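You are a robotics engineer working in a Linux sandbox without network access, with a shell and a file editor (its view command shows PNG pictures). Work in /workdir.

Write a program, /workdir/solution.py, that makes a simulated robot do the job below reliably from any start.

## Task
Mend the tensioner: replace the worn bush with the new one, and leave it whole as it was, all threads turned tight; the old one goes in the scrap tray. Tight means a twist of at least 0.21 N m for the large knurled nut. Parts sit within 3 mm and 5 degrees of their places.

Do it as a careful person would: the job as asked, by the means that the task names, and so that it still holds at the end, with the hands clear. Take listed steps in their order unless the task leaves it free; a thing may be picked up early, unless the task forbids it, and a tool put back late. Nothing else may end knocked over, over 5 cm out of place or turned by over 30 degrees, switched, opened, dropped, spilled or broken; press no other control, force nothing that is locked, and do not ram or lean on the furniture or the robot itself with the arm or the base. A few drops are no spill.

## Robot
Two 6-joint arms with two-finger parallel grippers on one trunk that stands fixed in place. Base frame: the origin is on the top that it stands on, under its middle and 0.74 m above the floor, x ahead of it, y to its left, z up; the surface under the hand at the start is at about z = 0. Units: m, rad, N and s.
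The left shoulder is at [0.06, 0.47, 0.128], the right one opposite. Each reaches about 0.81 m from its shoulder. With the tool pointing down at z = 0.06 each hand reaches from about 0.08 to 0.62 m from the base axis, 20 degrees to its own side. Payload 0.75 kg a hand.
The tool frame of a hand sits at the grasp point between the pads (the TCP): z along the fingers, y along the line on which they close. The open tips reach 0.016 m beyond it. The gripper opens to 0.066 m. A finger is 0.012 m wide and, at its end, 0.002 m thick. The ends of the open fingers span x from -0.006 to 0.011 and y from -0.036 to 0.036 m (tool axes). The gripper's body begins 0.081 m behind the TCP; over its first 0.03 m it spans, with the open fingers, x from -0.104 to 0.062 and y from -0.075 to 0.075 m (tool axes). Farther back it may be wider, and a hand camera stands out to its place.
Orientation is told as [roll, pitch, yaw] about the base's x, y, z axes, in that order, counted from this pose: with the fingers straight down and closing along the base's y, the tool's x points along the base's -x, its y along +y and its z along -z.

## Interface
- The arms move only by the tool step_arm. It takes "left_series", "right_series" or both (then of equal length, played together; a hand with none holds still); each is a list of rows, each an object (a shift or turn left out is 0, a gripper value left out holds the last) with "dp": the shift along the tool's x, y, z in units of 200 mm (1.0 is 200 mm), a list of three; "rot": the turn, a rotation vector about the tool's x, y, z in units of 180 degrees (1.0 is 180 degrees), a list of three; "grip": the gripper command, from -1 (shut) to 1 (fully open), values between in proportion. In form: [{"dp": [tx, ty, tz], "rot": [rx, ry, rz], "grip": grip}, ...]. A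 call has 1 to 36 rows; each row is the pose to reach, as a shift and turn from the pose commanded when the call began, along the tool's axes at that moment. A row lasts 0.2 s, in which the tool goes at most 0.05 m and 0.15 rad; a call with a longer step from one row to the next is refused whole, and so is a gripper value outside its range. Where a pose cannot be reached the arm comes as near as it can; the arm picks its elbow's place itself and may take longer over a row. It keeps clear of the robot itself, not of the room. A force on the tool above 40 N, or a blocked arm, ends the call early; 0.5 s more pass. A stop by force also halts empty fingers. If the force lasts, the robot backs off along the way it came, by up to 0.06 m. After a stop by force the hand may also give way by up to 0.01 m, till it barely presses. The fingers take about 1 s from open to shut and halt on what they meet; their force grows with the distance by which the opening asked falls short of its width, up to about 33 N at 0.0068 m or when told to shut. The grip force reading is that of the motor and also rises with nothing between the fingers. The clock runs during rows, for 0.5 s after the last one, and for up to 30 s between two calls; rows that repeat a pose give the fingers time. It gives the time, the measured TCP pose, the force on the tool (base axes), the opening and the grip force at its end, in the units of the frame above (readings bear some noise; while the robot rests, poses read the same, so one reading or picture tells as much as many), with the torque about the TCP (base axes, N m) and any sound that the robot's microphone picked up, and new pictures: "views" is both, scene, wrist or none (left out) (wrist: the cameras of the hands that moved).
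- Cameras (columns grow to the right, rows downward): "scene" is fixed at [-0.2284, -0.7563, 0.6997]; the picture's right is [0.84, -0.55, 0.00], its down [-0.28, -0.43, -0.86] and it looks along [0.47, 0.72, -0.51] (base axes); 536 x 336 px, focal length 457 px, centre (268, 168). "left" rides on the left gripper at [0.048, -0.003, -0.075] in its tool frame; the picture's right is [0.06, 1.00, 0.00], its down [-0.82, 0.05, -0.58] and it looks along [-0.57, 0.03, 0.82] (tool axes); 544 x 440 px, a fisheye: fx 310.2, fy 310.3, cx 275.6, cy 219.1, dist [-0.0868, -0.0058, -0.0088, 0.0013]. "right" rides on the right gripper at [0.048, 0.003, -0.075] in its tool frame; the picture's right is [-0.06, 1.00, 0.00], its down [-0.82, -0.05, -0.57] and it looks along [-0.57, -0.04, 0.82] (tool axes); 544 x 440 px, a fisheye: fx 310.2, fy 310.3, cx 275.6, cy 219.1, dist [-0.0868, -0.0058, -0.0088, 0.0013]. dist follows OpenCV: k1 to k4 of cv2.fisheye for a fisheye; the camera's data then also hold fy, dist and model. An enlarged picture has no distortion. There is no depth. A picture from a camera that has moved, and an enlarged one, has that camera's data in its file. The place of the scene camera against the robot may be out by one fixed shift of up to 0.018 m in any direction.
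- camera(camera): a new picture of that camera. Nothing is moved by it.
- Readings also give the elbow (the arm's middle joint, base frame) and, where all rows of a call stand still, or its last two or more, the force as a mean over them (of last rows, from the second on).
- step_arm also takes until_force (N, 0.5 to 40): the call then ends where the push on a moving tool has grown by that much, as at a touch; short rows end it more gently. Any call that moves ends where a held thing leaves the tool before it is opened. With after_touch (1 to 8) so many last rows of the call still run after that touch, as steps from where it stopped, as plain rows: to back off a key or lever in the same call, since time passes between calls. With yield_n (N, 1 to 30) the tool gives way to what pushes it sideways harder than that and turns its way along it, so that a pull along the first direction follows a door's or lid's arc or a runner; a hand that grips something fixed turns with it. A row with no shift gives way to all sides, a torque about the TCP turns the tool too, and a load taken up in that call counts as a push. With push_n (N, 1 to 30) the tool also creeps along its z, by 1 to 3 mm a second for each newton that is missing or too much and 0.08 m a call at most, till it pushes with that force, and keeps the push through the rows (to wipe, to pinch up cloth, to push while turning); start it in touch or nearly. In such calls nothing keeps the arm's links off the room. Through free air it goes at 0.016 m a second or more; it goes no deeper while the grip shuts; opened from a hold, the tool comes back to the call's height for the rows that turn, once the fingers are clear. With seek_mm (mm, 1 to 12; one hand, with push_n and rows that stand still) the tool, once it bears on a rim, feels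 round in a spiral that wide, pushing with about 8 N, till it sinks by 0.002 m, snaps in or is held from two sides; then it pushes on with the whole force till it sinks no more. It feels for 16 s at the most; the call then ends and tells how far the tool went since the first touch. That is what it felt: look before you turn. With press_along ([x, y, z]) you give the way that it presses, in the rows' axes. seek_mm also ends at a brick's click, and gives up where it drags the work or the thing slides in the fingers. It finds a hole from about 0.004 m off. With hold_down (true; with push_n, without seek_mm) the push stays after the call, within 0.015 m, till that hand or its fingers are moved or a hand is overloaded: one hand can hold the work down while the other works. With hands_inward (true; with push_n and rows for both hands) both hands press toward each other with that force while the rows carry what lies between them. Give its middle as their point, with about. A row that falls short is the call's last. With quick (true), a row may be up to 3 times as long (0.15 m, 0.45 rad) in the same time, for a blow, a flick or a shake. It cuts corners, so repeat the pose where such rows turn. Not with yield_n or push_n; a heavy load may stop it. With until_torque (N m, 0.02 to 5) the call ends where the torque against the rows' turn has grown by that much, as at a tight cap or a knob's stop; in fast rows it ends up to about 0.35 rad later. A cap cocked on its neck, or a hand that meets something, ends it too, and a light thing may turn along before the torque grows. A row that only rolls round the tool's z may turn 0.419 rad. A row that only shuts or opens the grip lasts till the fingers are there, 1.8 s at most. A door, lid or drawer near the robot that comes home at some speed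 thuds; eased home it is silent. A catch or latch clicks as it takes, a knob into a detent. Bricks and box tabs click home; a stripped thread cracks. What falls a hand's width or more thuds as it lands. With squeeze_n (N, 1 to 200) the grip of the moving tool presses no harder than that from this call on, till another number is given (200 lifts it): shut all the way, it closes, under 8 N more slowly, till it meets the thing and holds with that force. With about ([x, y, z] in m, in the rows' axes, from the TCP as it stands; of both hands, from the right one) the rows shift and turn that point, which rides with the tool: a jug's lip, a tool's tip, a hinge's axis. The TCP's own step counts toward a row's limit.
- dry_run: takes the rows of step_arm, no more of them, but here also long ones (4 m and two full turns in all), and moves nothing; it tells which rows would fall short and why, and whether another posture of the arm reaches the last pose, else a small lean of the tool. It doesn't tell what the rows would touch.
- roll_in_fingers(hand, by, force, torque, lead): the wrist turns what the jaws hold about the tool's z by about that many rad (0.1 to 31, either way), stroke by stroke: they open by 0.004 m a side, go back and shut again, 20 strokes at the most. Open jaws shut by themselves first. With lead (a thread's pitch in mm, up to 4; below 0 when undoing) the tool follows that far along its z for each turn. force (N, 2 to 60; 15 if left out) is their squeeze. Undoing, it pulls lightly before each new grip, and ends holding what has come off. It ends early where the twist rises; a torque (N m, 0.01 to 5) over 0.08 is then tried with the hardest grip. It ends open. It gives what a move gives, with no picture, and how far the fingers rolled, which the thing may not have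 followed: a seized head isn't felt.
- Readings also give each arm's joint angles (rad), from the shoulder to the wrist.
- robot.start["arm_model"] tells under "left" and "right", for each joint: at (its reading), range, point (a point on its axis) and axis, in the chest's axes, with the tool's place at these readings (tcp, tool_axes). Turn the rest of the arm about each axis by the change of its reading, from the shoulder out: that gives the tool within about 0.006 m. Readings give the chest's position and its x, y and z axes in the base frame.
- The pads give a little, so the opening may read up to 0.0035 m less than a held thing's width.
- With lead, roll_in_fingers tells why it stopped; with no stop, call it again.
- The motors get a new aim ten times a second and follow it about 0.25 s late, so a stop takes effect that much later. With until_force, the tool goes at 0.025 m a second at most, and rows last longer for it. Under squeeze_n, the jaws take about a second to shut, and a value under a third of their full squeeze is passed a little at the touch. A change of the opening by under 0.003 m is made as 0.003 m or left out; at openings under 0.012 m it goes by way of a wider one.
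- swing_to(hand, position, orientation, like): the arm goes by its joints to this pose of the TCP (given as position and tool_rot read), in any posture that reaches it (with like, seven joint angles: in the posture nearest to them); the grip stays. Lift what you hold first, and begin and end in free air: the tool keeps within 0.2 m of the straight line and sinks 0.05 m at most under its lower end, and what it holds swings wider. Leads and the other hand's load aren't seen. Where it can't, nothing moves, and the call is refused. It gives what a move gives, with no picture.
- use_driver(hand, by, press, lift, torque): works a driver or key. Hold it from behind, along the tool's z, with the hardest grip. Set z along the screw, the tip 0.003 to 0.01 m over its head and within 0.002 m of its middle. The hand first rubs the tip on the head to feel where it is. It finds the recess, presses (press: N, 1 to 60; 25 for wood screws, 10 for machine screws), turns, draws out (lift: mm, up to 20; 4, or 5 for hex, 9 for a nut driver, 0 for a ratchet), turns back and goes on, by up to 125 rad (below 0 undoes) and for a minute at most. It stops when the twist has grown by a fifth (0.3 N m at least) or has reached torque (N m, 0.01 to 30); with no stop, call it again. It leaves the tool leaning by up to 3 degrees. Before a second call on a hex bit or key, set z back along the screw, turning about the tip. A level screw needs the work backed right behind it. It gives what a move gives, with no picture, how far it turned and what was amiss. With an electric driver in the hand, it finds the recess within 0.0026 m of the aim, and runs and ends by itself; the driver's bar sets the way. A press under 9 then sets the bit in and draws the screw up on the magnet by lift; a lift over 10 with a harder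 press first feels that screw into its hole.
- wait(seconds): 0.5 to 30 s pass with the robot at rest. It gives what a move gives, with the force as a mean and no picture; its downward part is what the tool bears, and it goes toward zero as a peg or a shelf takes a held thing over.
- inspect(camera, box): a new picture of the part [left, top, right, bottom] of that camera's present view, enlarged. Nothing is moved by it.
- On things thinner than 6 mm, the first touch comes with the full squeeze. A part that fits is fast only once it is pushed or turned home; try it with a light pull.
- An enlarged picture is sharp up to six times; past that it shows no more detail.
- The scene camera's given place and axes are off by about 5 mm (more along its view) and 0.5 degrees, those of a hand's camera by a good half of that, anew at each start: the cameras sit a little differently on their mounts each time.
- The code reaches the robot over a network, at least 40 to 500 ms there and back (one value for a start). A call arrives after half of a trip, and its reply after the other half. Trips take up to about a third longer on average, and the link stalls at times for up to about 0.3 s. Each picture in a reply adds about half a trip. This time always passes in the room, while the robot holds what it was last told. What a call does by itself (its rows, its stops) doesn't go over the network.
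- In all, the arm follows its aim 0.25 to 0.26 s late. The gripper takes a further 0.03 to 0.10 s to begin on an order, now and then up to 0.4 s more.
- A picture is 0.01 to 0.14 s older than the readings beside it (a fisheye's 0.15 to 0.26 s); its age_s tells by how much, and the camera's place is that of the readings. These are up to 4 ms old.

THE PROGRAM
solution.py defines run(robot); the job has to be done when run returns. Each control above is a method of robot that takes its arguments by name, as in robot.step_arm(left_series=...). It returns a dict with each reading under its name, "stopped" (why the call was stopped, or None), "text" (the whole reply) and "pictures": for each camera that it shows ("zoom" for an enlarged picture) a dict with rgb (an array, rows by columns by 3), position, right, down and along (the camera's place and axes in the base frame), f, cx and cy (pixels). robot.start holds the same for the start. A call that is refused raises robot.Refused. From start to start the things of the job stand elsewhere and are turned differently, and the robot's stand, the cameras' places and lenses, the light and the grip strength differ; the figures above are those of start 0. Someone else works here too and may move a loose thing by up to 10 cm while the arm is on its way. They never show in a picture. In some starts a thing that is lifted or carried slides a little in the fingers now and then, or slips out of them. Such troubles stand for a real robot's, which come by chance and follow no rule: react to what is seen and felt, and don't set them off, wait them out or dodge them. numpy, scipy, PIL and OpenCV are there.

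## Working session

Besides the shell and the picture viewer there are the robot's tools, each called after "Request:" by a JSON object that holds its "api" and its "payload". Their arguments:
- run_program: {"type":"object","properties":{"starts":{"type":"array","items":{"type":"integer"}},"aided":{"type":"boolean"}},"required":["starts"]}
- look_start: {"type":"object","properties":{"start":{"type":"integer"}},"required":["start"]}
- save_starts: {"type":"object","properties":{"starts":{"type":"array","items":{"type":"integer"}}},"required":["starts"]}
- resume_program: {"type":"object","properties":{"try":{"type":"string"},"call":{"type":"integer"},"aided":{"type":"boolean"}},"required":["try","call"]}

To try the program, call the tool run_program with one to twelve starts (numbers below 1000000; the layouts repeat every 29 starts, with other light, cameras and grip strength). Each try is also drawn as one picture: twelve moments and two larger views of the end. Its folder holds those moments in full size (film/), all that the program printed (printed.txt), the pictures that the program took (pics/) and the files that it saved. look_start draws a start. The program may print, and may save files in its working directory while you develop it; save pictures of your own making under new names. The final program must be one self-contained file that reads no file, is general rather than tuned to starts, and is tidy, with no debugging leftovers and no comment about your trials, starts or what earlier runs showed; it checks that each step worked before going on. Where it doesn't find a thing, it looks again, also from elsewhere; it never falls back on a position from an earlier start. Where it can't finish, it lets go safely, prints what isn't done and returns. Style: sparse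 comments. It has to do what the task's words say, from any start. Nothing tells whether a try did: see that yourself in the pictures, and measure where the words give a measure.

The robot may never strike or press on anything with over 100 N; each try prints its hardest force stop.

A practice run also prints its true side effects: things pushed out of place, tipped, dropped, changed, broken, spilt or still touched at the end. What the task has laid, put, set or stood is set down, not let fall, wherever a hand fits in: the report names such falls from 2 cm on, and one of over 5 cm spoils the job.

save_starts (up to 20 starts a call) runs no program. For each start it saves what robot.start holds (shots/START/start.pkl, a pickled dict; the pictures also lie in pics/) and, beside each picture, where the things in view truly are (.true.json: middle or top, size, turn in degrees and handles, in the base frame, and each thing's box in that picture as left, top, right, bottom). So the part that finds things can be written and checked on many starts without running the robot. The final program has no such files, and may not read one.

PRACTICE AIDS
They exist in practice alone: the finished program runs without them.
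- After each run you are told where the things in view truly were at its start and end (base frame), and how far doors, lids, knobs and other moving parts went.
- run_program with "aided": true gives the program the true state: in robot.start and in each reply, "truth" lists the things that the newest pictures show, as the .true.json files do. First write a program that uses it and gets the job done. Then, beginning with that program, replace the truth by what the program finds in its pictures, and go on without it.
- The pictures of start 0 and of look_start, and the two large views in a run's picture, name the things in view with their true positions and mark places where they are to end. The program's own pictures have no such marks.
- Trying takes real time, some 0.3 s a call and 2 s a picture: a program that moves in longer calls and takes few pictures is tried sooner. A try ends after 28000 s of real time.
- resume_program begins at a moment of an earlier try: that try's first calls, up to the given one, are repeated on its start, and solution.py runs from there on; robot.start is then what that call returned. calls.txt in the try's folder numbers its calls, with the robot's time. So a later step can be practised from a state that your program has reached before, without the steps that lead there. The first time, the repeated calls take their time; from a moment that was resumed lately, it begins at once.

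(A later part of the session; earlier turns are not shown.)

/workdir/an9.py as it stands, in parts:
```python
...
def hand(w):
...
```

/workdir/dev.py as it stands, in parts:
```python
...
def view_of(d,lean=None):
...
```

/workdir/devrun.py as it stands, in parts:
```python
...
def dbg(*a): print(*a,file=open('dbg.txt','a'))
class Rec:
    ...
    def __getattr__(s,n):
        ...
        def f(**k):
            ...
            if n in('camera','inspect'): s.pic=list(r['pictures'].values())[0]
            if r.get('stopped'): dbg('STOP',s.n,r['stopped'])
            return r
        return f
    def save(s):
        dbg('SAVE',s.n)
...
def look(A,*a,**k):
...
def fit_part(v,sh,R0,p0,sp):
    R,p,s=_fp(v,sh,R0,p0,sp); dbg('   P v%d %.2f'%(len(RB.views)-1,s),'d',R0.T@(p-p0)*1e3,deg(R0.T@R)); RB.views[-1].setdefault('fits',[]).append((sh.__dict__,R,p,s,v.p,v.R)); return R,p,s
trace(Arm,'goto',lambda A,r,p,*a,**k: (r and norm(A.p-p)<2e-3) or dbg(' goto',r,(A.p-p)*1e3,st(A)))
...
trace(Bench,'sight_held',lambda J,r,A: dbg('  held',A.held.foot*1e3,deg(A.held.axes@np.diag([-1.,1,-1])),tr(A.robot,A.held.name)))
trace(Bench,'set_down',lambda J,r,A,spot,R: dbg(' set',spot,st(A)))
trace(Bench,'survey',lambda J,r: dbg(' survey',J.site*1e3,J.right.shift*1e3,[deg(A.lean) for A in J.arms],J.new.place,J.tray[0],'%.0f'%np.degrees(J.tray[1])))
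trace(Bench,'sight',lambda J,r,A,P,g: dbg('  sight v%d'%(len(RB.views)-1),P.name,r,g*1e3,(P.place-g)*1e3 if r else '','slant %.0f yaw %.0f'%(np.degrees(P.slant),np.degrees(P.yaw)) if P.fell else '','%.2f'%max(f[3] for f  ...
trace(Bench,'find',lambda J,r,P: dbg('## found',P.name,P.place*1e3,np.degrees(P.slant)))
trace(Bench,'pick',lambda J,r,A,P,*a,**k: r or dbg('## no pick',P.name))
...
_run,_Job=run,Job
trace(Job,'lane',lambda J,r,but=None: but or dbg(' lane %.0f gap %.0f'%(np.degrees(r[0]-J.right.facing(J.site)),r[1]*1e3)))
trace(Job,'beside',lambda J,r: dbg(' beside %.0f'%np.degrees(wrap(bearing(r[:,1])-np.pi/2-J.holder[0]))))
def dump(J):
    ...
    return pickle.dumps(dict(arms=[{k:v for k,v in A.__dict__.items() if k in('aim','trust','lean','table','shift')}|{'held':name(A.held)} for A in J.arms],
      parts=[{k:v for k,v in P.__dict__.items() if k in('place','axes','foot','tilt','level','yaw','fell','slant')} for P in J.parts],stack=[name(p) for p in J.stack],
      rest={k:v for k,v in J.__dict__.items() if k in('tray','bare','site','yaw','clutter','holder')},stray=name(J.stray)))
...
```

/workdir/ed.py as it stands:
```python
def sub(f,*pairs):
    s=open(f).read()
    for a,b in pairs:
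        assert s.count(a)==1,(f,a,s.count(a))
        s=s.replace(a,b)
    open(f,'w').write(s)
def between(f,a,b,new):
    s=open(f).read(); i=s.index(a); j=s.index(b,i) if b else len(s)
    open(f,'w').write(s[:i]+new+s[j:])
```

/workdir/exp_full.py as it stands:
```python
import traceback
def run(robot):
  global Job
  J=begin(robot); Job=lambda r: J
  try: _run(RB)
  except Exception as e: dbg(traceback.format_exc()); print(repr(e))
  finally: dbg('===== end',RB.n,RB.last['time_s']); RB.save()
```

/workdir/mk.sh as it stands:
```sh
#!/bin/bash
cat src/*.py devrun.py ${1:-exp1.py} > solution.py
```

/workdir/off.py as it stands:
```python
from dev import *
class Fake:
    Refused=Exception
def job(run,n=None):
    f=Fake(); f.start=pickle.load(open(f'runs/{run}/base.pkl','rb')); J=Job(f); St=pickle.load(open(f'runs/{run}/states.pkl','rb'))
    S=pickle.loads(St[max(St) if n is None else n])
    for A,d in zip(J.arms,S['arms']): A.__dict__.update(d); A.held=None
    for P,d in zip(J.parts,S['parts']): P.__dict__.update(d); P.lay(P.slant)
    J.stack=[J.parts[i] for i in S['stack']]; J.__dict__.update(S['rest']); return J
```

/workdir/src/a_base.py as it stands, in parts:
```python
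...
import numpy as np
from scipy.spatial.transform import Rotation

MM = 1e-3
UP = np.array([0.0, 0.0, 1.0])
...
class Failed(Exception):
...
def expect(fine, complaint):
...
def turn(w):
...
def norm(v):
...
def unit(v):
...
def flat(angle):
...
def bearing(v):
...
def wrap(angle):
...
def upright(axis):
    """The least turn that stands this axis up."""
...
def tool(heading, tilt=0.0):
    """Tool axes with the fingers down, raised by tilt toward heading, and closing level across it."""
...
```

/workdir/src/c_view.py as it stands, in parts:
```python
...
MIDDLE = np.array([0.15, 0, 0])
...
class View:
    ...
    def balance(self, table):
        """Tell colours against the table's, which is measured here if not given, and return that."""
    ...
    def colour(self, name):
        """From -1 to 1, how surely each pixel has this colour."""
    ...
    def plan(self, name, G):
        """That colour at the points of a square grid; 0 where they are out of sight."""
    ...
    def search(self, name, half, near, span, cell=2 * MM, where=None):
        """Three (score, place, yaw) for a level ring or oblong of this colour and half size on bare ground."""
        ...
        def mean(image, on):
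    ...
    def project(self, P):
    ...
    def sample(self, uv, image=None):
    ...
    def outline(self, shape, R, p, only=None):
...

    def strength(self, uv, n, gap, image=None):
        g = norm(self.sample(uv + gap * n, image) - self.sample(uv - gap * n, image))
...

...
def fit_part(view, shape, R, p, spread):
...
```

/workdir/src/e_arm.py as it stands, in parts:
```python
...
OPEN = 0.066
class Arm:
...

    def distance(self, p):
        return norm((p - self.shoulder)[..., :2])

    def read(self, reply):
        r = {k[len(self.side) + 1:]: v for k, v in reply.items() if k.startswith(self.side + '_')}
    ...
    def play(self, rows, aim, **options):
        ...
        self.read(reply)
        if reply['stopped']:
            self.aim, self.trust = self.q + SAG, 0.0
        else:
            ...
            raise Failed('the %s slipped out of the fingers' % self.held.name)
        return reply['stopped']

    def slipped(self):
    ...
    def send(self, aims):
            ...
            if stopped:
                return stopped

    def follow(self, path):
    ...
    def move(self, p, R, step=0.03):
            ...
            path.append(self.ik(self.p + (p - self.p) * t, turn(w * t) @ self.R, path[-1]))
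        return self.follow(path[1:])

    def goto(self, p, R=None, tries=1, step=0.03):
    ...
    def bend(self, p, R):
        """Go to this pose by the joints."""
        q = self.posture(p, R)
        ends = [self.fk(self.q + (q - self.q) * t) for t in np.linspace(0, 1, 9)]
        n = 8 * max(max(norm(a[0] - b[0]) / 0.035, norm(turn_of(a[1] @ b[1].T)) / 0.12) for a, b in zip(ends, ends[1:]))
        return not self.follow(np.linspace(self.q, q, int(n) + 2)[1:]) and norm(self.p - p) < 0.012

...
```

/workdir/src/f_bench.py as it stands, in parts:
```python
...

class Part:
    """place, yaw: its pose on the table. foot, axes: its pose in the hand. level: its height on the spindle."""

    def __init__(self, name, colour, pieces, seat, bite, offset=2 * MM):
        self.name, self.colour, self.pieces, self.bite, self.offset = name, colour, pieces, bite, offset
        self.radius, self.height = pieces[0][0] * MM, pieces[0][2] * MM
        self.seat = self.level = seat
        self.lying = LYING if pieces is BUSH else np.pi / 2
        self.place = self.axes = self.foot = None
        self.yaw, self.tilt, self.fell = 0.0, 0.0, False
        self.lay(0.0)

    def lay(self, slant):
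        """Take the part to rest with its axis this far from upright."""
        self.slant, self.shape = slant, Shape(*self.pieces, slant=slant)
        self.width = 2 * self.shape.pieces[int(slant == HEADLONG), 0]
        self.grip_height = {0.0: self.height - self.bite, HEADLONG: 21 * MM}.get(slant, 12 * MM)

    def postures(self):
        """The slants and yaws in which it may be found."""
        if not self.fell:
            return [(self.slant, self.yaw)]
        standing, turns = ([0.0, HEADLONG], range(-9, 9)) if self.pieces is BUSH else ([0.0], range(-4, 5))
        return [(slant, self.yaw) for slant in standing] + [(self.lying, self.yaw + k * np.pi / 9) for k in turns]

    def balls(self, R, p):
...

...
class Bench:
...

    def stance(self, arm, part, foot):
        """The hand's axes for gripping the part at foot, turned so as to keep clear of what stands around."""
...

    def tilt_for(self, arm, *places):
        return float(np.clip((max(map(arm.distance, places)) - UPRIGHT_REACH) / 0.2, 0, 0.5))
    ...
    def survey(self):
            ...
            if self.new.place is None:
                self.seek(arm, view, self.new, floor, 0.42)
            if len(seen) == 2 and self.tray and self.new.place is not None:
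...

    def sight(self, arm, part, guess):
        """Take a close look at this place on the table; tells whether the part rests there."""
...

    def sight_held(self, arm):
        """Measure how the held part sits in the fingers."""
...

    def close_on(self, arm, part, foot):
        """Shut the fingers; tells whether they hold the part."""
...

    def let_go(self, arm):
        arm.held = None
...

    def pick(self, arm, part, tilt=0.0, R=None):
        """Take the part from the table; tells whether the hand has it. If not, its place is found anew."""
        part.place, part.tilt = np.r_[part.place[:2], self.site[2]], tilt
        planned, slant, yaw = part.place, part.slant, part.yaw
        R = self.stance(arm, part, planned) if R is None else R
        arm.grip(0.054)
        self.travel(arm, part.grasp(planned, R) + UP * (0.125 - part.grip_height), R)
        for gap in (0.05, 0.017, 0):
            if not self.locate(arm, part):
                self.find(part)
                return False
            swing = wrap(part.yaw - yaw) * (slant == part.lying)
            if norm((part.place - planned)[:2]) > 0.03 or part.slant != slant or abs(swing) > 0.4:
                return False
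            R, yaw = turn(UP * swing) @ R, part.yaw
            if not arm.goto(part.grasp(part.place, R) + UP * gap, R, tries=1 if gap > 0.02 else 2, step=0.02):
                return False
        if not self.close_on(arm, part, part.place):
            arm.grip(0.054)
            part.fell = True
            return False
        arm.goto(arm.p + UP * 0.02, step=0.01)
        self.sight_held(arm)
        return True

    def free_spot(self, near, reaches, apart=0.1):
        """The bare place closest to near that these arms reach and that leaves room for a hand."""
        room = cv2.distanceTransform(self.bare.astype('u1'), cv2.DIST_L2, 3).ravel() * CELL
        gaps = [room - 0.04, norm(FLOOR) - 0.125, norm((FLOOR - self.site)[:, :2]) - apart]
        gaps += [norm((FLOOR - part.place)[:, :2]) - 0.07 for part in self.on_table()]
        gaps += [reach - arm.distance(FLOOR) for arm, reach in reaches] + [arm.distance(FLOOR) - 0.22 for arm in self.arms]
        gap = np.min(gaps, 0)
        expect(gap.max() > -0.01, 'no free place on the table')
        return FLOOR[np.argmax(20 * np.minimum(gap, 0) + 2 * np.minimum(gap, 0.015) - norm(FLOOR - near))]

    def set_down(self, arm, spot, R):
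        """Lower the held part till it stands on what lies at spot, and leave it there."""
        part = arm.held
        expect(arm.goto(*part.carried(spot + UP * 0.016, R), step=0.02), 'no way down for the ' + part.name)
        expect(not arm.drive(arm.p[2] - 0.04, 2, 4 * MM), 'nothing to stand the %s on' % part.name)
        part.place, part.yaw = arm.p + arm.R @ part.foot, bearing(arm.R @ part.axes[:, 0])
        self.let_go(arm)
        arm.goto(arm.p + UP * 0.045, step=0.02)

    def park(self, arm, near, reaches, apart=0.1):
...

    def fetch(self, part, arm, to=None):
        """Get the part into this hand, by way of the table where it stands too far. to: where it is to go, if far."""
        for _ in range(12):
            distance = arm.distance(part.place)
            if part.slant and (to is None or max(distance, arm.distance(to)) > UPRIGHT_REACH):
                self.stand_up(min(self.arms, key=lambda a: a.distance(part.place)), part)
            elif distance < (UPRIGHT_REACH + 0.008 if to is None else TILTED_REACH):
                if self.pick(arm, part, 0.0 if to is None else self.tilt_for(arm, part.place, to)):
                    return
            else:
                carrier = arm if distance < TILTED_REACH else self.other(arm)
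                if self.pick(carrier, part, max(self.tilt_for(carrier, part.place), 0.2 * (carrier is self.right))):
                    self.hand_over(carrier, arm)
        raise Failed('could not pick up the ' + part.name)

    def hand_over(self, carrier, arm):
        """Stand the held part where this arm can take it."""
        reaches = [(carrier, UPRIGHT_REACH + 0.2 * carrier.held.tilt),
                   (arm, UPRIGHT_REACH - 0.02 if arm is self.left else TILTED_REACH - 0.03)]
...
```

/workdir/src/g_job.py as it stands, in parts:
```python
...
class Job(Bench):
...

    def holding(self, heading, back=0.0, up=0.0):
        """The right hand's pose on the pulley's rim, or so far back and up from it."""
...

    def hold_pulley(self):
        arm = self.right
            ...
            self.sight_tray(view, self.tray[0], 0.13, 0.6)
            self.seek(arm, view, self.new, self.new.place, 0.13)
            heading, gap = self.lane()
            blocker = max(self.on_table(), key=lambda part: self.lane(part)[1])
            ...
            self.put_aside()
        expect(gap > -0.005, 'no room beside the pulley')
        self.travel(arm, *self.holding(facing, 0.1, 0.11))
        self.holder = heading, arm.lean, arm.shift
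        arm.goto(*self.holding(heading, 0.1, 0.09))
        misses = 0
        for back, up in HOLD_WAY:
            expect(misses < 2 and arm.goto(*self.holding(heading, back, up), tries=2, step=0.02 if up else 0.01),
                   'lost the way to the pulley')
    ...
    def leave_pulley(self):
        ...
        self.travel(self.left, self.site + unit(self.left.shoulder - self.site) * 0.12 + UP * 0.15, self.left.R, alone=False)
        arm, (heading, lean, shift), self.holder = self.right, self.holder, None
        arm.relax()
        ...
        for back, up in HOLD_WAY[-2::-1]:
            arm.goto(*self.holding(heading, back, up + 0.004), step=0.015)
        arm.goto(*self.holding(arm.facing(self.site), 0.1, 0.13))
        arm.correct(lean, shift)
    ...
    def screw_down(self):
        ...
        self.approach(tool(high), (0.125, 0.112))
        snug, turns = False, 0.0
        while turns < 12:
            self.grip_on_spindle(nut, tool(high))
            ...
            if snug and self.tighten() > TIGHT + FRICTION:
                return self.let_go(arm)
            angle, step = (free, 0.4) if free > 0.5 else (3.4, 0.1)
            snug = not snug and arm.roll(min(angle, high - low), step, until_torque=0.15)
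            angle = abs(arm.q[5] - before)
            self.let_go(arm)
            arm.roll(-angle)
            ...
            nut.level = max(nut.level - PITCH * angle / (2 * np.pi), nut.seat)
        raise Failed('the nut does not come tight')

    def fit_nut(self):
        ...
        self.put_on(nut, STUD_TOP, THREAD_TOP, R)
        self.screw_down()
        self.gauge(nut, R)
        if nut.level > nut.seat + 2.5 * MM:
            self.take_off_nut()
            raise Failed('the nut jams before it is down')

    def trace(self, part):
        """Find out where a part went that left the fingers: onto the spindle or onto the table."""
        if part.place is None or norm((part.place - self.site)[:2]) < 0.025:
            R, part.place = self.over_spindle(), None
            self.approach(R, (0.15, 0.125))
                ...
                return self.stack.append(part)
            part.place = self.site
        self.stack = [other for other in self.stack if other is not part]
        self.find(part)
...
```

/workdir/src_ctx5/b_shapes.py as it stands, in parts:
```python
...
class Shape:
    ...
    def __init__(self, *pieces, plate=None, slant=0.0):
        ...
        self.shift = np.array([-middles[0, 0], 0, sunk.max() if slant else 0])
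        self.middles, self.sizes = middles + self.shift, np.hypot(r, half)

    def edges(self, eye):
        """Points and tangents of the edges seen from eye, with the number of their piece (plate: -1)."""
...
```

```bash
cd /workdir; rm -rf src_ctx6; cp -r src src_ctx6; cat > e1.py <<'E'
from ed import *
sub('src/e_arm.py',
("""    def distance(self, p):
        return norm((p - self.shoulder)[..., :2])
""","""    def distance(self, p):
        \"\"\"How far the arm has to reach; places behind the mast count as too far.\"\"\"
        return norm((p - self.shoulder)[..., :2]) + (p[..., 0] < 0.08) * (p[..., 1] * self.sign > 0)
"""),
("""        if reply['stopped']:
            self.aim, self.trust""","""        stopped = reply['stopped'] or 'out of reach' in reply['text']
        if stopped:
            self.aim, self.trust"""),
("        return reply['stopped']\n","        return stopped\n"),
("""        return self.follow(path[1:])
""","""        return norm(self.fk(path[-1])[0] - p) > 0.01 or self.follow(path[1:])
"""),
("""        q = self.posture(p, R)
""","""        q = self.posture(p, R)
        if norm(self.fk(q)[0] - p) > 0.01:
            return False
"""))

f='src/f_bench.py'
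between(f,"class Part:","    def postures(self):",'''class Part:
    """place, yaw: its pose on the table. foot, axes: its pose in the hand. level: its height on the spindle.

    fell: it may rest in any way. askew: it rests in none that is known. shunned: headings of grips that failed.
    """

    def __init__(self, name, colour, pieces, seat, bite, offset=2 * MM):
        self.name, self.colour, self.pieces, self.bite, self.offset = name, colour, pieces, bite, offset
        self.radius, self.height = pieces[0][0] * MM, pieces[0][2] * MM
        self.seat = self.level = seat
        self.lying = LYING if pieces is BUSH else np.pi / 2
        self.place = self.axes = self.foot = None
        self.yaw, self.tilt, self.fell, self.askew, self.shunned = 0.0, 0.0, False, False, []
        self.lay(0.0)

    def lay(self, slant):
        """Take the part to rest with its axis this far from upright."""
        self.slant, self.shape = slant, Shape(*self.pieces, slant=slant)
        self.width = 2 * self.shape.pieces[-1 if slant == HEADLONG else 0, 0]
        self.grip_height = {0.0: self.height - self.bite, HEADLONG: 0.85 * self.height - 7 * MM}.get(slant, 12 * MM)

    def middle(self):
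        return self.place + turn(UP * self.yaw) @ self.shape.middle * [1, 1, 0]

''')
sub('src/b_shapes.py',("""        self.middles, self.sizes = middles + self.shift, np.hypot(r, half)
""","""        self.middles, self.sizes = middles + self.shift, np.hypot(r, half)
        self.middle = self.middles.mean(0)
"""))
between(f,"    def stance(self","    def tilt_for(",'''    def room(self, part, foot, *stances):
        """The gap between what stands around and a hand that grips the part at foot, for each of these axes."""
        balls = self.obstacles(part, norm((foot - self.site)[:2]) > 0.02)
        return np.array([clearance(part.grasp(foot, R), R, 0.05, balls) for R in stances])

    def stance(self, arm, part, foot):
        """The hand's axes for gripping the part at foot, turned so as to keep clear."""
        facing = arm.facing(foot)
        if part.slant != part.lying:
            swings = np.linspace(-0.6, 0.6, 7) if part.tilt > 0.05 else np.linspace(-2.6, 2.6, 27)
        else:
            swings = np.array([s for s in wrap(part.yaw - facing + np.array([0, np.pi])) if abs(s) < 2.7])
        stances = [tool(facing + swing, part.tilt) for swing in swings]
        shunned = (abs(wrap(facing + swings[:, None] - part.shunned)) < 0.5).sum(1)
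        merit = np.minimum(self.room(part, foot, *stances), 0.025) - 0.002 * abs(swings) - 0.01 * shunned
        return stances[merit.argmax()]

''')
between(f,"    def sight(self, arm, part, guess)","    def sight_held(",'''    def sight(self, arm, part, guess, doubtful=False):
        """Take a close look at this place on the table; tells whether the part rests there."""
        view, fits = arm.look(guess + UP * part.height * 0.7, 0.038), []
        for slant, yaw in part.postures():
            shape, R = Shape(*part.pieces, slant=slant), turn(UP * yaw)
            R, p, score = fit_part(view, shape, R, guess - R @ shape.middle * [1, 1, 0], [0.01, 0.01, 0.004, 0.02, 0.02, 0.15])
            if score > 0.35 and (not doubtful or view.bears_out(shape, R, p, part.colour)):
                fits.append((score, slant, bearing(R[:, 0]), p))
        if fits:
            _, slant, part.yaw, part.place = max(fits, key=lambda f: f[0])
            part.lay(slant)
            part.askew = False
        return bool(fits)

    def hints(self, view, part, near, span):
        """Scores and places of what has the part's colour and size in this picture, round near."""
        taken = [(np.zeros(3), 0.05), (self.site, 0.035)] + [(other.middle(), 0.02) for other in self.on_table(part)]
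        bare = KDTree(FLOOR[self.bare.ravel(), :2])

        def open_to(G):
            reached = np.minimum(self.left.distance(G), self.right.distance(G)) < TILTED_REACH + 0.02
            on_table = (G[:, 0] > -0.09) & (bare.query(G[:, :2], distance_upper_bound=0.06)[0] < 1)
            return np.all([reached, on_table] + [norm((G - p)[:, :2]) > r for p, r in taken], 0)
        height = part.height / 2 if part.fell else part.height - 3 * MM
        found = view.search(part.colour, (part.radius,), near + UP * height, span, where=open_to)
        return [(score, top - UP * height) for score, top, _ in found if score > 0.1]

    def seek(self, arm, part, hints):
        return any(self.sight(arm, part, place, doubtful=True) for _, place in hints)

    def locate(self, arm, part):
        """Measure the part at its last place or near it, from where the hand is."""
        return self.sight(arm, part, part.middle()) or self.seek(arm, part, self.hints(arm.look(), part, part.place, 0.14))

    def circle(self, near):
        """Pictures of this place from all sides, each with the arm that took it."""
        arm = min(self.arms, key=lambda a: a.distance(near))
        arm.grip(OPEN)
        for swing in (0, 1.3, -1.3, 2.5, -2.5):
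            heading = arm.facing(near) + swing
            spot, R = near - flat(heading) * 0.08 + UP * 0.22, tool(heading)
            spot = arm.shoulder + flat(arm.facing(spot)) * np.clip(arm.distance(spot), 0.22, 0.5) + UP * spot[2]
            if clearance(spot, R, OPEN, self.obstacles()) > 0.03 and self.reach(arm, spot, R):
                yield arm, arm.look()

    def find(self, part):
        """Look for a lost part round its last place, and then all over the table."""
        near, part.fell, seen = np.r_[part.place[:2], self.site[2]], True, []
        for views, middle, span in ((self.circle(near), near, 0.25), (self.lookouts(), MIDDLE + UP * near[2], 0.42)):
            for arm, view in views:
                self.sight_tray(view, self.tray[0], 0.13, 0.8)
                hints = self.hints(view, part, middle, span)
                if self.seek(arm, part, hints):
                    return
                seen += hints
            weights = [sum(score for score, other in seen if norm(other - place) < 0.02) for _, place in seen]
            if seen and max(weights) > (1.5 if middle is near else 0.6):
                part.place, part.askew = seen[np.argmax(weights)][1], True
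                return part.lay(0.0)
        raise Failed('the %s was not found' % part.name)

''')
sub(f,("self.seek(arm, view, self.new, floor, 0.42)","self.seek(arm, self.new, self.hints(view, self.new, floor, 0.42))"))
between(f,"    def close_on(self","    def let_go(",'''    def take(self, arm, part, foot):
        heading = bearing(arm.R[:, 1]) - np.pi / 2
        heading += np.pi * (part.slant == part.lying and np.cos(heading - part.yaw) < 0)
        arm.held, part.place, part.shunned = part, None, []
        part.axes, part.foot = arm.R.T @ turn(UP * heading), arm.R.T @ (foot - arm.p) * [1, 0, 1]

    def close_on(self, arm, part, foot):
        """Shut the fingers; tells whether they hold the part."""
        arm.grip(0)
        if -2.4 * MM < arm.width - part.width < 0.6 * MM:
            part.fell = False
            self.take(arm, part, foot)
        return arm.held is part

''')
between(f,"    def pick(self","    def fetch(",'''    def pick(self, arm, part, tilt=0.0, R=None):
        """Take the part from the table; tells whether the hand has it. If not, its place is found anew."""
        part.place, part.tilt = np.r_[part.place[:2], self.site[2]], tilt
        planned, slant, yaw = part.place, part.slant, part.yaw
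        R = self.stance(arm, part, planned) if R is None else R
        if slant and self.room(part, planned, R) < 2 * MM:
            return self.dislodge(arm, part)
        arm.grip(0.054)
        there = self.reach(arm, part.grasp(planned, R) + UP * (0.125 - part.grip_height), R)
        for gap in (0.05, 0.017, 0):
            if not there:
                break
            if not self.locate(arm, part):
                return self.find(part)
            swing = wrap(part.yaw - yaw) * (slant == part.lying)
            if norm((part.place - planned)[:2]) > 0.03 or part.slant != slant or abs(swing) > 0.4:
                return False
            R, yaw = turn(UP * swing) @ R, part.yaw
            there = arm.goto(part.grasp(part.place, R) + UP * gap, R, tries=1 if gap > 0.02 else 2, step=0.02)
        if there and self.close_on(arm, part, part.place):
            arm.goto(arm.p + UP * 0.02, step=0.01)
            self.sight_held(arm)
            return True
        part.shunned.append(bearing(R[:, 1]) - np.pi / 2)
        part.askew, part.fell = part.fell and len(part.shunned) > 1, True
        arm.grip(0.054)
        return False

    def dislodge(self, arm, part):
        """Grip a part that leans on something or lies close by it, however it comes, and take it to a free place."""
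        part.place, part.tilt = np.r_[part.middle()[:2], self.site[2]], self.tilt_for(arm, part.place)
        part.fell = True
        part.lay(0.0)
        R = self.stance(arm, part, part.place)
        part.shunned.append(bearing(R[:, 1]) - np.pi / 2)
        arm.grip(0.056)
        for height in (0.125, 0.085):
            if not self.reach(arm, part.place + UP * height, R) if height > 0.1 else not arm.goto(part.place + UP * height, R):
                return False
            hints = self.hints(arm.look(), part, part.place, 0.03)
            if not hints:
                return self.find(part)
            part.place = hints[0][1]
        arm.goto(part.place + UP * 0.06 - R @ [3 * MM, 0, 0], R, tries=2)
        arm.drive(part.place[2] + (0.024 if part.pieces is BUSH else 0.019), 2, 4 * MM)
        foot = arm.R.T @ (part.place - arm.p)
        arm.grip(0)
        if not (0.007 < arm.width < 0.048 and arm.drive(arm.p[2] + 0.03, 8) and arm.width > 0.007):
            arm.grip(0.056)
            return self.find(part)
        part.width = arm.width
        self.take(arm, part, arm.p + arm.R @ foot)
        self.park(arm, self.site + unit(arm.shoulder - self.site) * 0.2, [(arm, UPRIGHT_REACH + 0.2 * part.tilt)], 0.15)

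    def free_spot(self, near, reaches, apart=0.1, suits=None):
        """The bare place closest to near that these arms reach and that leaves room for a hand."""
        room = cv2.distanceTransform(self.bare.astype('u1'), cv2.DIST_L2, 3).ravel() * CELL
        gaps = [room - 0.04, norm(FLOOR) - 0.125, norm((FLOOR - self.site)[:, :2]) - apart, FLOOR[:, 0] + 0.02]
        gaps += [norm((FLOOR - part.place)[:, :2]) - 0.07 for part in self.on_table()]
        gaps += [norm((FLOOR - self.tray[0])[:, :2]) - 0.1]
        gaps += [reach - arm.distance(FLOOR) for arm, reach in reaches] + [arm.distance(FLOOR) - 0.22 for arm in self.arms]
        gap = np.min(gaps, 0)
        merit = 20 * np.minimum(gap, 0) + 2 * np.minimum(gap, 0.015) - norm(FLOOR - near)
        for i in [i for i in np.argsort(-merit)[:4000:8] if gap[i] > -0.01]:
            spot = FLOOR[i] + UP * self.site[2]
            if not suits or suits(spot):
                return spot
        raise Failed('no free place on the table')

    def set_down(self, arm, spot, R, standoff=0.016):
        """Lower the held part till it stands on what lies at spot, and leave it there."""
        part = arm.held
        expect(arm.goto(*part.carried(spot + UP * standoff, R), step=0.02), 'no way down for the ' + part.name)
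        expect(not arm.drive(arm.p[2] - 2.5 * standoff, 2, 4 * MM), 'nothing to stand the %s on' % part.name)
        part.place, part.yaw = arm.p + arm.R @ part.foot, bearing(arm.R @ part.axes[:, 0])
        self.let_go(arm)
        arm.goto(arm.p + UP * 0.045, step=0.02)

    def park(self, arm, near, reaches, apart=0.1, suits=None):
        """Stand the held part on a free place of the table; a lying one is laid across the arm's reach."""
        part = arm.held
        for _ in range(4):
            spot = self.free_spot(near, reaches, apart, suits)
            part.yaw = arm.facing(spot) + np.pi / 2
            R = self.stance(arm, part, spot)
            self.travel(arm, *part.carried(spot + UP * CLEAR, R))
            taken = arm.look().plan('table', FLOOR + UP * spot[2]) < 0
            taken &= (norm(FLOOR - spot) < 0.035).reshape(taken.shape)
            if taken.sum() < 8:
                if not part.fell:
                    self.sight_held(arm)
                self.set_down(arm, spot, R, 0.03 if part.fell else 0.016)
                return self.locate(arm, part) or self.find(part)
            self.bare &= ~taken
        raise Failed('no free place for the ' + part.name)

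    def stand_up(self, arm, part):
        """One move toward standing a fallen part up: bring it to where there is room, or tip it there."""
        def tilts(yaw):
            return tool(yaw, -part.lying / 2), tool(yaw, part.lying / 2)

        def roomy(spot):
            across = arm.facing(spot) + np.pi / 2
            return self.room(part, spot, *tilts(across), *tilts(across + np.pi)).min() > 0.025
        if part.slant == HEADLONG:
            part.yaw = arm.facing(part.place) + np.pi / 2
        crosswise = abs(np.cos(part.yaw - arm.facing(part.place))) < 0.5 and 0.27 < arm.distance(part.place) < 0.48
        if part.shunned or not crosswise or self.room(part, part.place, *tilts(part.yaw)).min() < 0.01:
            if self.pick(arm, part, self.tilt_for(arm, part.place)):
                near = arm.shoulder + unit(MIDDLE - arm.shoulder) * 0.33
                self.park(arm, near, [(arm, 0.45)], suits=lambda spot: arm.distance(spot) > 0.29 and roomy(spot))
        elif self.pick(arm, part, R=tilts(part.yaw)[0]):
            spot, old = np.r_[(arm.p + arm.R @ part.foot)[:2], self.site[2]], part.shape
            part.lay(part.slant - part.lying)
            part.width = arm.width
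            part.foot = part.foot + part.axes @ (old.shift - old.R @ part.shape.R.T @ part.shape.shift)
            part.axes = part.axes @ old.R @ part.shape.R.T
            arm.goto(arm.p + UP * 0.035)
            arm.goto(*part.carried(spot + UP * 0.045, arm.R))
            self.sight_held(arm)
            self.set_down(arm, spot, arm.R, 0.03)
            part.lay(part.lying if part.slant else 0.0)
            part.fell = True

''')
between(f,"    def fetch(","    def hand_over(",'''    def fetch(self, part, arm, to=None):
        """Get the part into this hand, by way of the table where it stands too far. to: where it is to go, if far."""
        for _ in range(16):
            distance, nearest = arm.distance(part.place), min(self.arms, key=lambda a: a.distance(part.place))
            if part.askew:
                self.dislodge(nearest, part)
            elif part.slant and (to is None or max(distance, arm.distance(to)) > UPRIGHT_REACH):
                self.stand_up(nearest, part)
            elif distance < (UPRIGHT_REACH + 0.008 if to is None else TILTED_REACH):
                if self.pick(arm, part, 0.0 if to is None else self.tilt_for(arm, part.place, to)):
                    return
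            else:
                carrier = arm if distance < TILTED_REACH else self.other(arm)
                if self.pick(carrier, part, max(self.tilt_for(carrier, part.place), 0.2 * (carrier is self.right))):
                    self.hand_over(carrier, arm)
        raise Failed('could not pick up the ' + part.name)

''')
sub('src/a_base.py',("from scipy.spatial.transform","from scipy.spatial import KDTree\nfrom scipy.spatial.transform"))
sub('src/c_view.py',("""    def strength(self""",'''    def bears_out(self, shape, R, p, name):
        """Tells whether the shape at this pose is in plain sight and has this colour."""
        P = self.outline(shape, R, p)[0]
        if len(P) < 0.7 * len(shape.edges(R.T @ (self.p - p))[0]):
            return False
        return self.sample(self.project((0.8 * P + 0.2 * shape.middle) @ R.T + p), self.colour(name)).mean() > 0

    def strength(self'''))
g='src/g_job.py'
between(g,"    def holding(self","    def hold_pulley(",'''    def holding(self, lane, back=0.0, up=0.0):
        """The right hand's pose on the pulley's rim, or so far back and up along a lane (heading, bend)."""
        heading = lane[0] + lane[1] * back / 0.1
        R = tool(heading, HOLD_TILT)
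        return self.site + UP * (0.0425 + up) + flat(heading) * (0.003 - back) - R @ TIP, R

    def lane(self, but=None):
        """The lane by which the right hand can best come to the pulley, and the gap that it then keeps."""
        balls, facing = self.obstacles(but, spindle=False), self.right.facing(self.site)
        gaps = {(swing, bend): min(clearance(*self.holding((facing + swing, bend), *at), OPEN, balls) for at in HOLD_WAY)
                for swing in np.linspace(-1.1, 1.1, 45) for bend in (0, -0.45 * swing)}
        swing, bend = max(gaps, key=lambda lane: min(gaps[lane], 0.02) - 0.01 * norm(lane))
        return (facing + swing, bend), gaps[swing, bend]

''')
sub(g,("self.seek(arm, view, self.new, self.new.place, 0.13)","self.seek(arm, self.new, self.hints(view, self.new, self.new.place, 0.13))"),
("heading, gap = self.lane()","lane, gap = self.lane()"),
("expect(gap > -0.005,","expect(gap > -0.012,"),
("self.travel(arm, *self.holding(facing, 0.1, 0.11))","self.travel(arm, *self.holding((facing, 0), 0.1, 0.11))"),
("self.holder = heading, arm.lean","self.holder = lane, arm.lean"),
("self.holding(heading, 0.1, 0.09)","self.holding(lane, 0.1, 0.09)"),
("self.holding(heading, back, up), tries","self.holding(lane, back, up), tries"),
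("arm, (heading, lean, shift)","arm, (lane, lean, shift)"),
("self.holding(heading, back, up + 0.004)","self.holding(lane, back, up + 0.004)"),
("self.holding(arm.facing(self.site), 0.1, 0.13)","self.holding((arm.facing(self.site), 0), 0.1, 0.13)"),
("norm((part.place - self.site)[:2]) < 0.025:\n            R, part.place = self.over_spindle(), None",
 "norm((part.place - self.site)[:2]) < 0.06:\n            R, last, part.place = self.over_spindle(), part.place, None"),
("            part.place = self.site\n","            part.place = self.site if last is None else last\n"),
("""        \"\"\"Run the nut down fast, bring it up snug slowly, and tighten it with a fresh grip.\"\"\"""",
 """        \"\"\"Run the nut down, bring it up snug and tighten it with a fresh grip. Tells whether the thread took it.\"\"\""""),
("        snug, turns = False, 0.0\n","        snug, caught, turns = False, False, 0.0\n"),
("                return self.let_go(arm)\n            angle, step","                self.let_go(arm)\n                return True\n            angle, step"),
("            angle = abs(arm.q[5] - before)\n","            caught, angle = caught or snug, abs(arm.q[5] - before)\n"),
("        raise Failed('the nut does not come tight')\n","        expect(not caught, 'the nut does not come tight')\n        return False\n"),
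("""        self.screw_down()
        self.gauge(nut, R)
        if nut.level > nut.seat + 2.5 * MM:
            self.take_off_nut()
            raise Failed('the nut jams before it is down')
""","""        caught = self.screw_down()
        self.gauge(nut, R)
        if not caught or nut.level > nut.seat + 2.5 * MM:
            self.take_off_nut()
            nut.lay(0.0 if caught else HEADLONG)
            raise Failed('the nut jams before it is down' if caught else 'the nut does not catch the thread')
"""))
sub('devrun.py',("'yaw','fell','slant')","'yaw','fell','slant','askew','shunned')"),
("lambda J,r,A,P,g: dbg('  sight","lambda J,r,A,P,g,doubtful=0: dbg('  sight"),
("lambda J,r,A,spot,R: dbg(' set'","lambda J,r,A,spot,R,so=0: dbg(' set'"),
("dbg(' lane %.0f gap %.0f'%(np.degrees(r[0]-J.right.facing(J.site)),r[1]*1e3))","dbg(' lane %.0f bend %.0f gap %.0f'%(np.degrees(r[0][0]-J.right.facing(J.site)),np.degrees(r[0][1]),r[1]*1e3))"),
("J.holder[0])","J.holder[0][0])"),
("P.place*1e3,np.degrees(P.slant)))","P.place*1e3,np.degrees(P.slant),'askew'*P.askew))\ntrace(Bench,'dislodge',lambda J,r,A,P: dbg('## dislodged',P.name,P.place*1e3,np.degrees(P.slant),'askew'*P.askew))\ntrace(Bench,'stand_up',lambda J,r,A,P: dbg('## stand_up',P.name,P.place*1e3,np.degrees(P.slant),'%.0f'%np.degrees(P.yaw)))\ntrace(Bench,'hints',lambda J,r,v,P,*a: dbg('  hints v%d'%(len(RB.views)-1),[('%.2f'%s,np.round(p[:2]*1e3)) for s,p in r]))"),
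("dbg('   P v%d %.2f'","s>0.3 and dbg('   P v%d %.2f'"),
("            if r.get('stopped'): dbg('STOP',s.n,r['stopped'])\n","            if r.get('stopped'): dbg('STOP',s.n,r['stopped'])\n            if 'out of reach' in r['text']: dbg('REACH',s.n,r['text'].split('out of reach')[1].split('\\n')[0][35:140])\n"))
E
python3 e1.py; cat > t11.py <<'E'
from off import *
J=job('038_start1010'); t=time.time(); l,g=J.lane(); print(np.degrees(l[0]-J.right.facing(J.site)),np.degrees(l[1]),g,time.time()-t)
l,g=J.lane(J.new); print(np.degrees(l[0]-J.right.facing(J.site)),np.degrees(l[1]),g)
print(J.free_spot(J.site,[(J.left,.54),(J.right,.59)],0.08))
d=views('038_start1010')[1]; v=view_of(d); v.balance(None); t=time.time(); print(J.hints(v,J.new,MIDDLE,0.42),time.time()-t)
E
python3 t11.py
```

```text
54.430990537428215 -24.493945741842698 0.0007365159131763471 0.1283102035522461
63.02535746439056 -28.361410858975752 0.005413363690476319
[0.15 0.06 0.  ]
[(np.float32(0.9994757), array([ 0.12, -0.04,  0.  ]))] 0.22473931312561035
```

```bash
cd /workdir; python3 -c "print(2030%29)"; ./mk.sh exp_full.py; python3 -c "import solution"
```

```text
0
```

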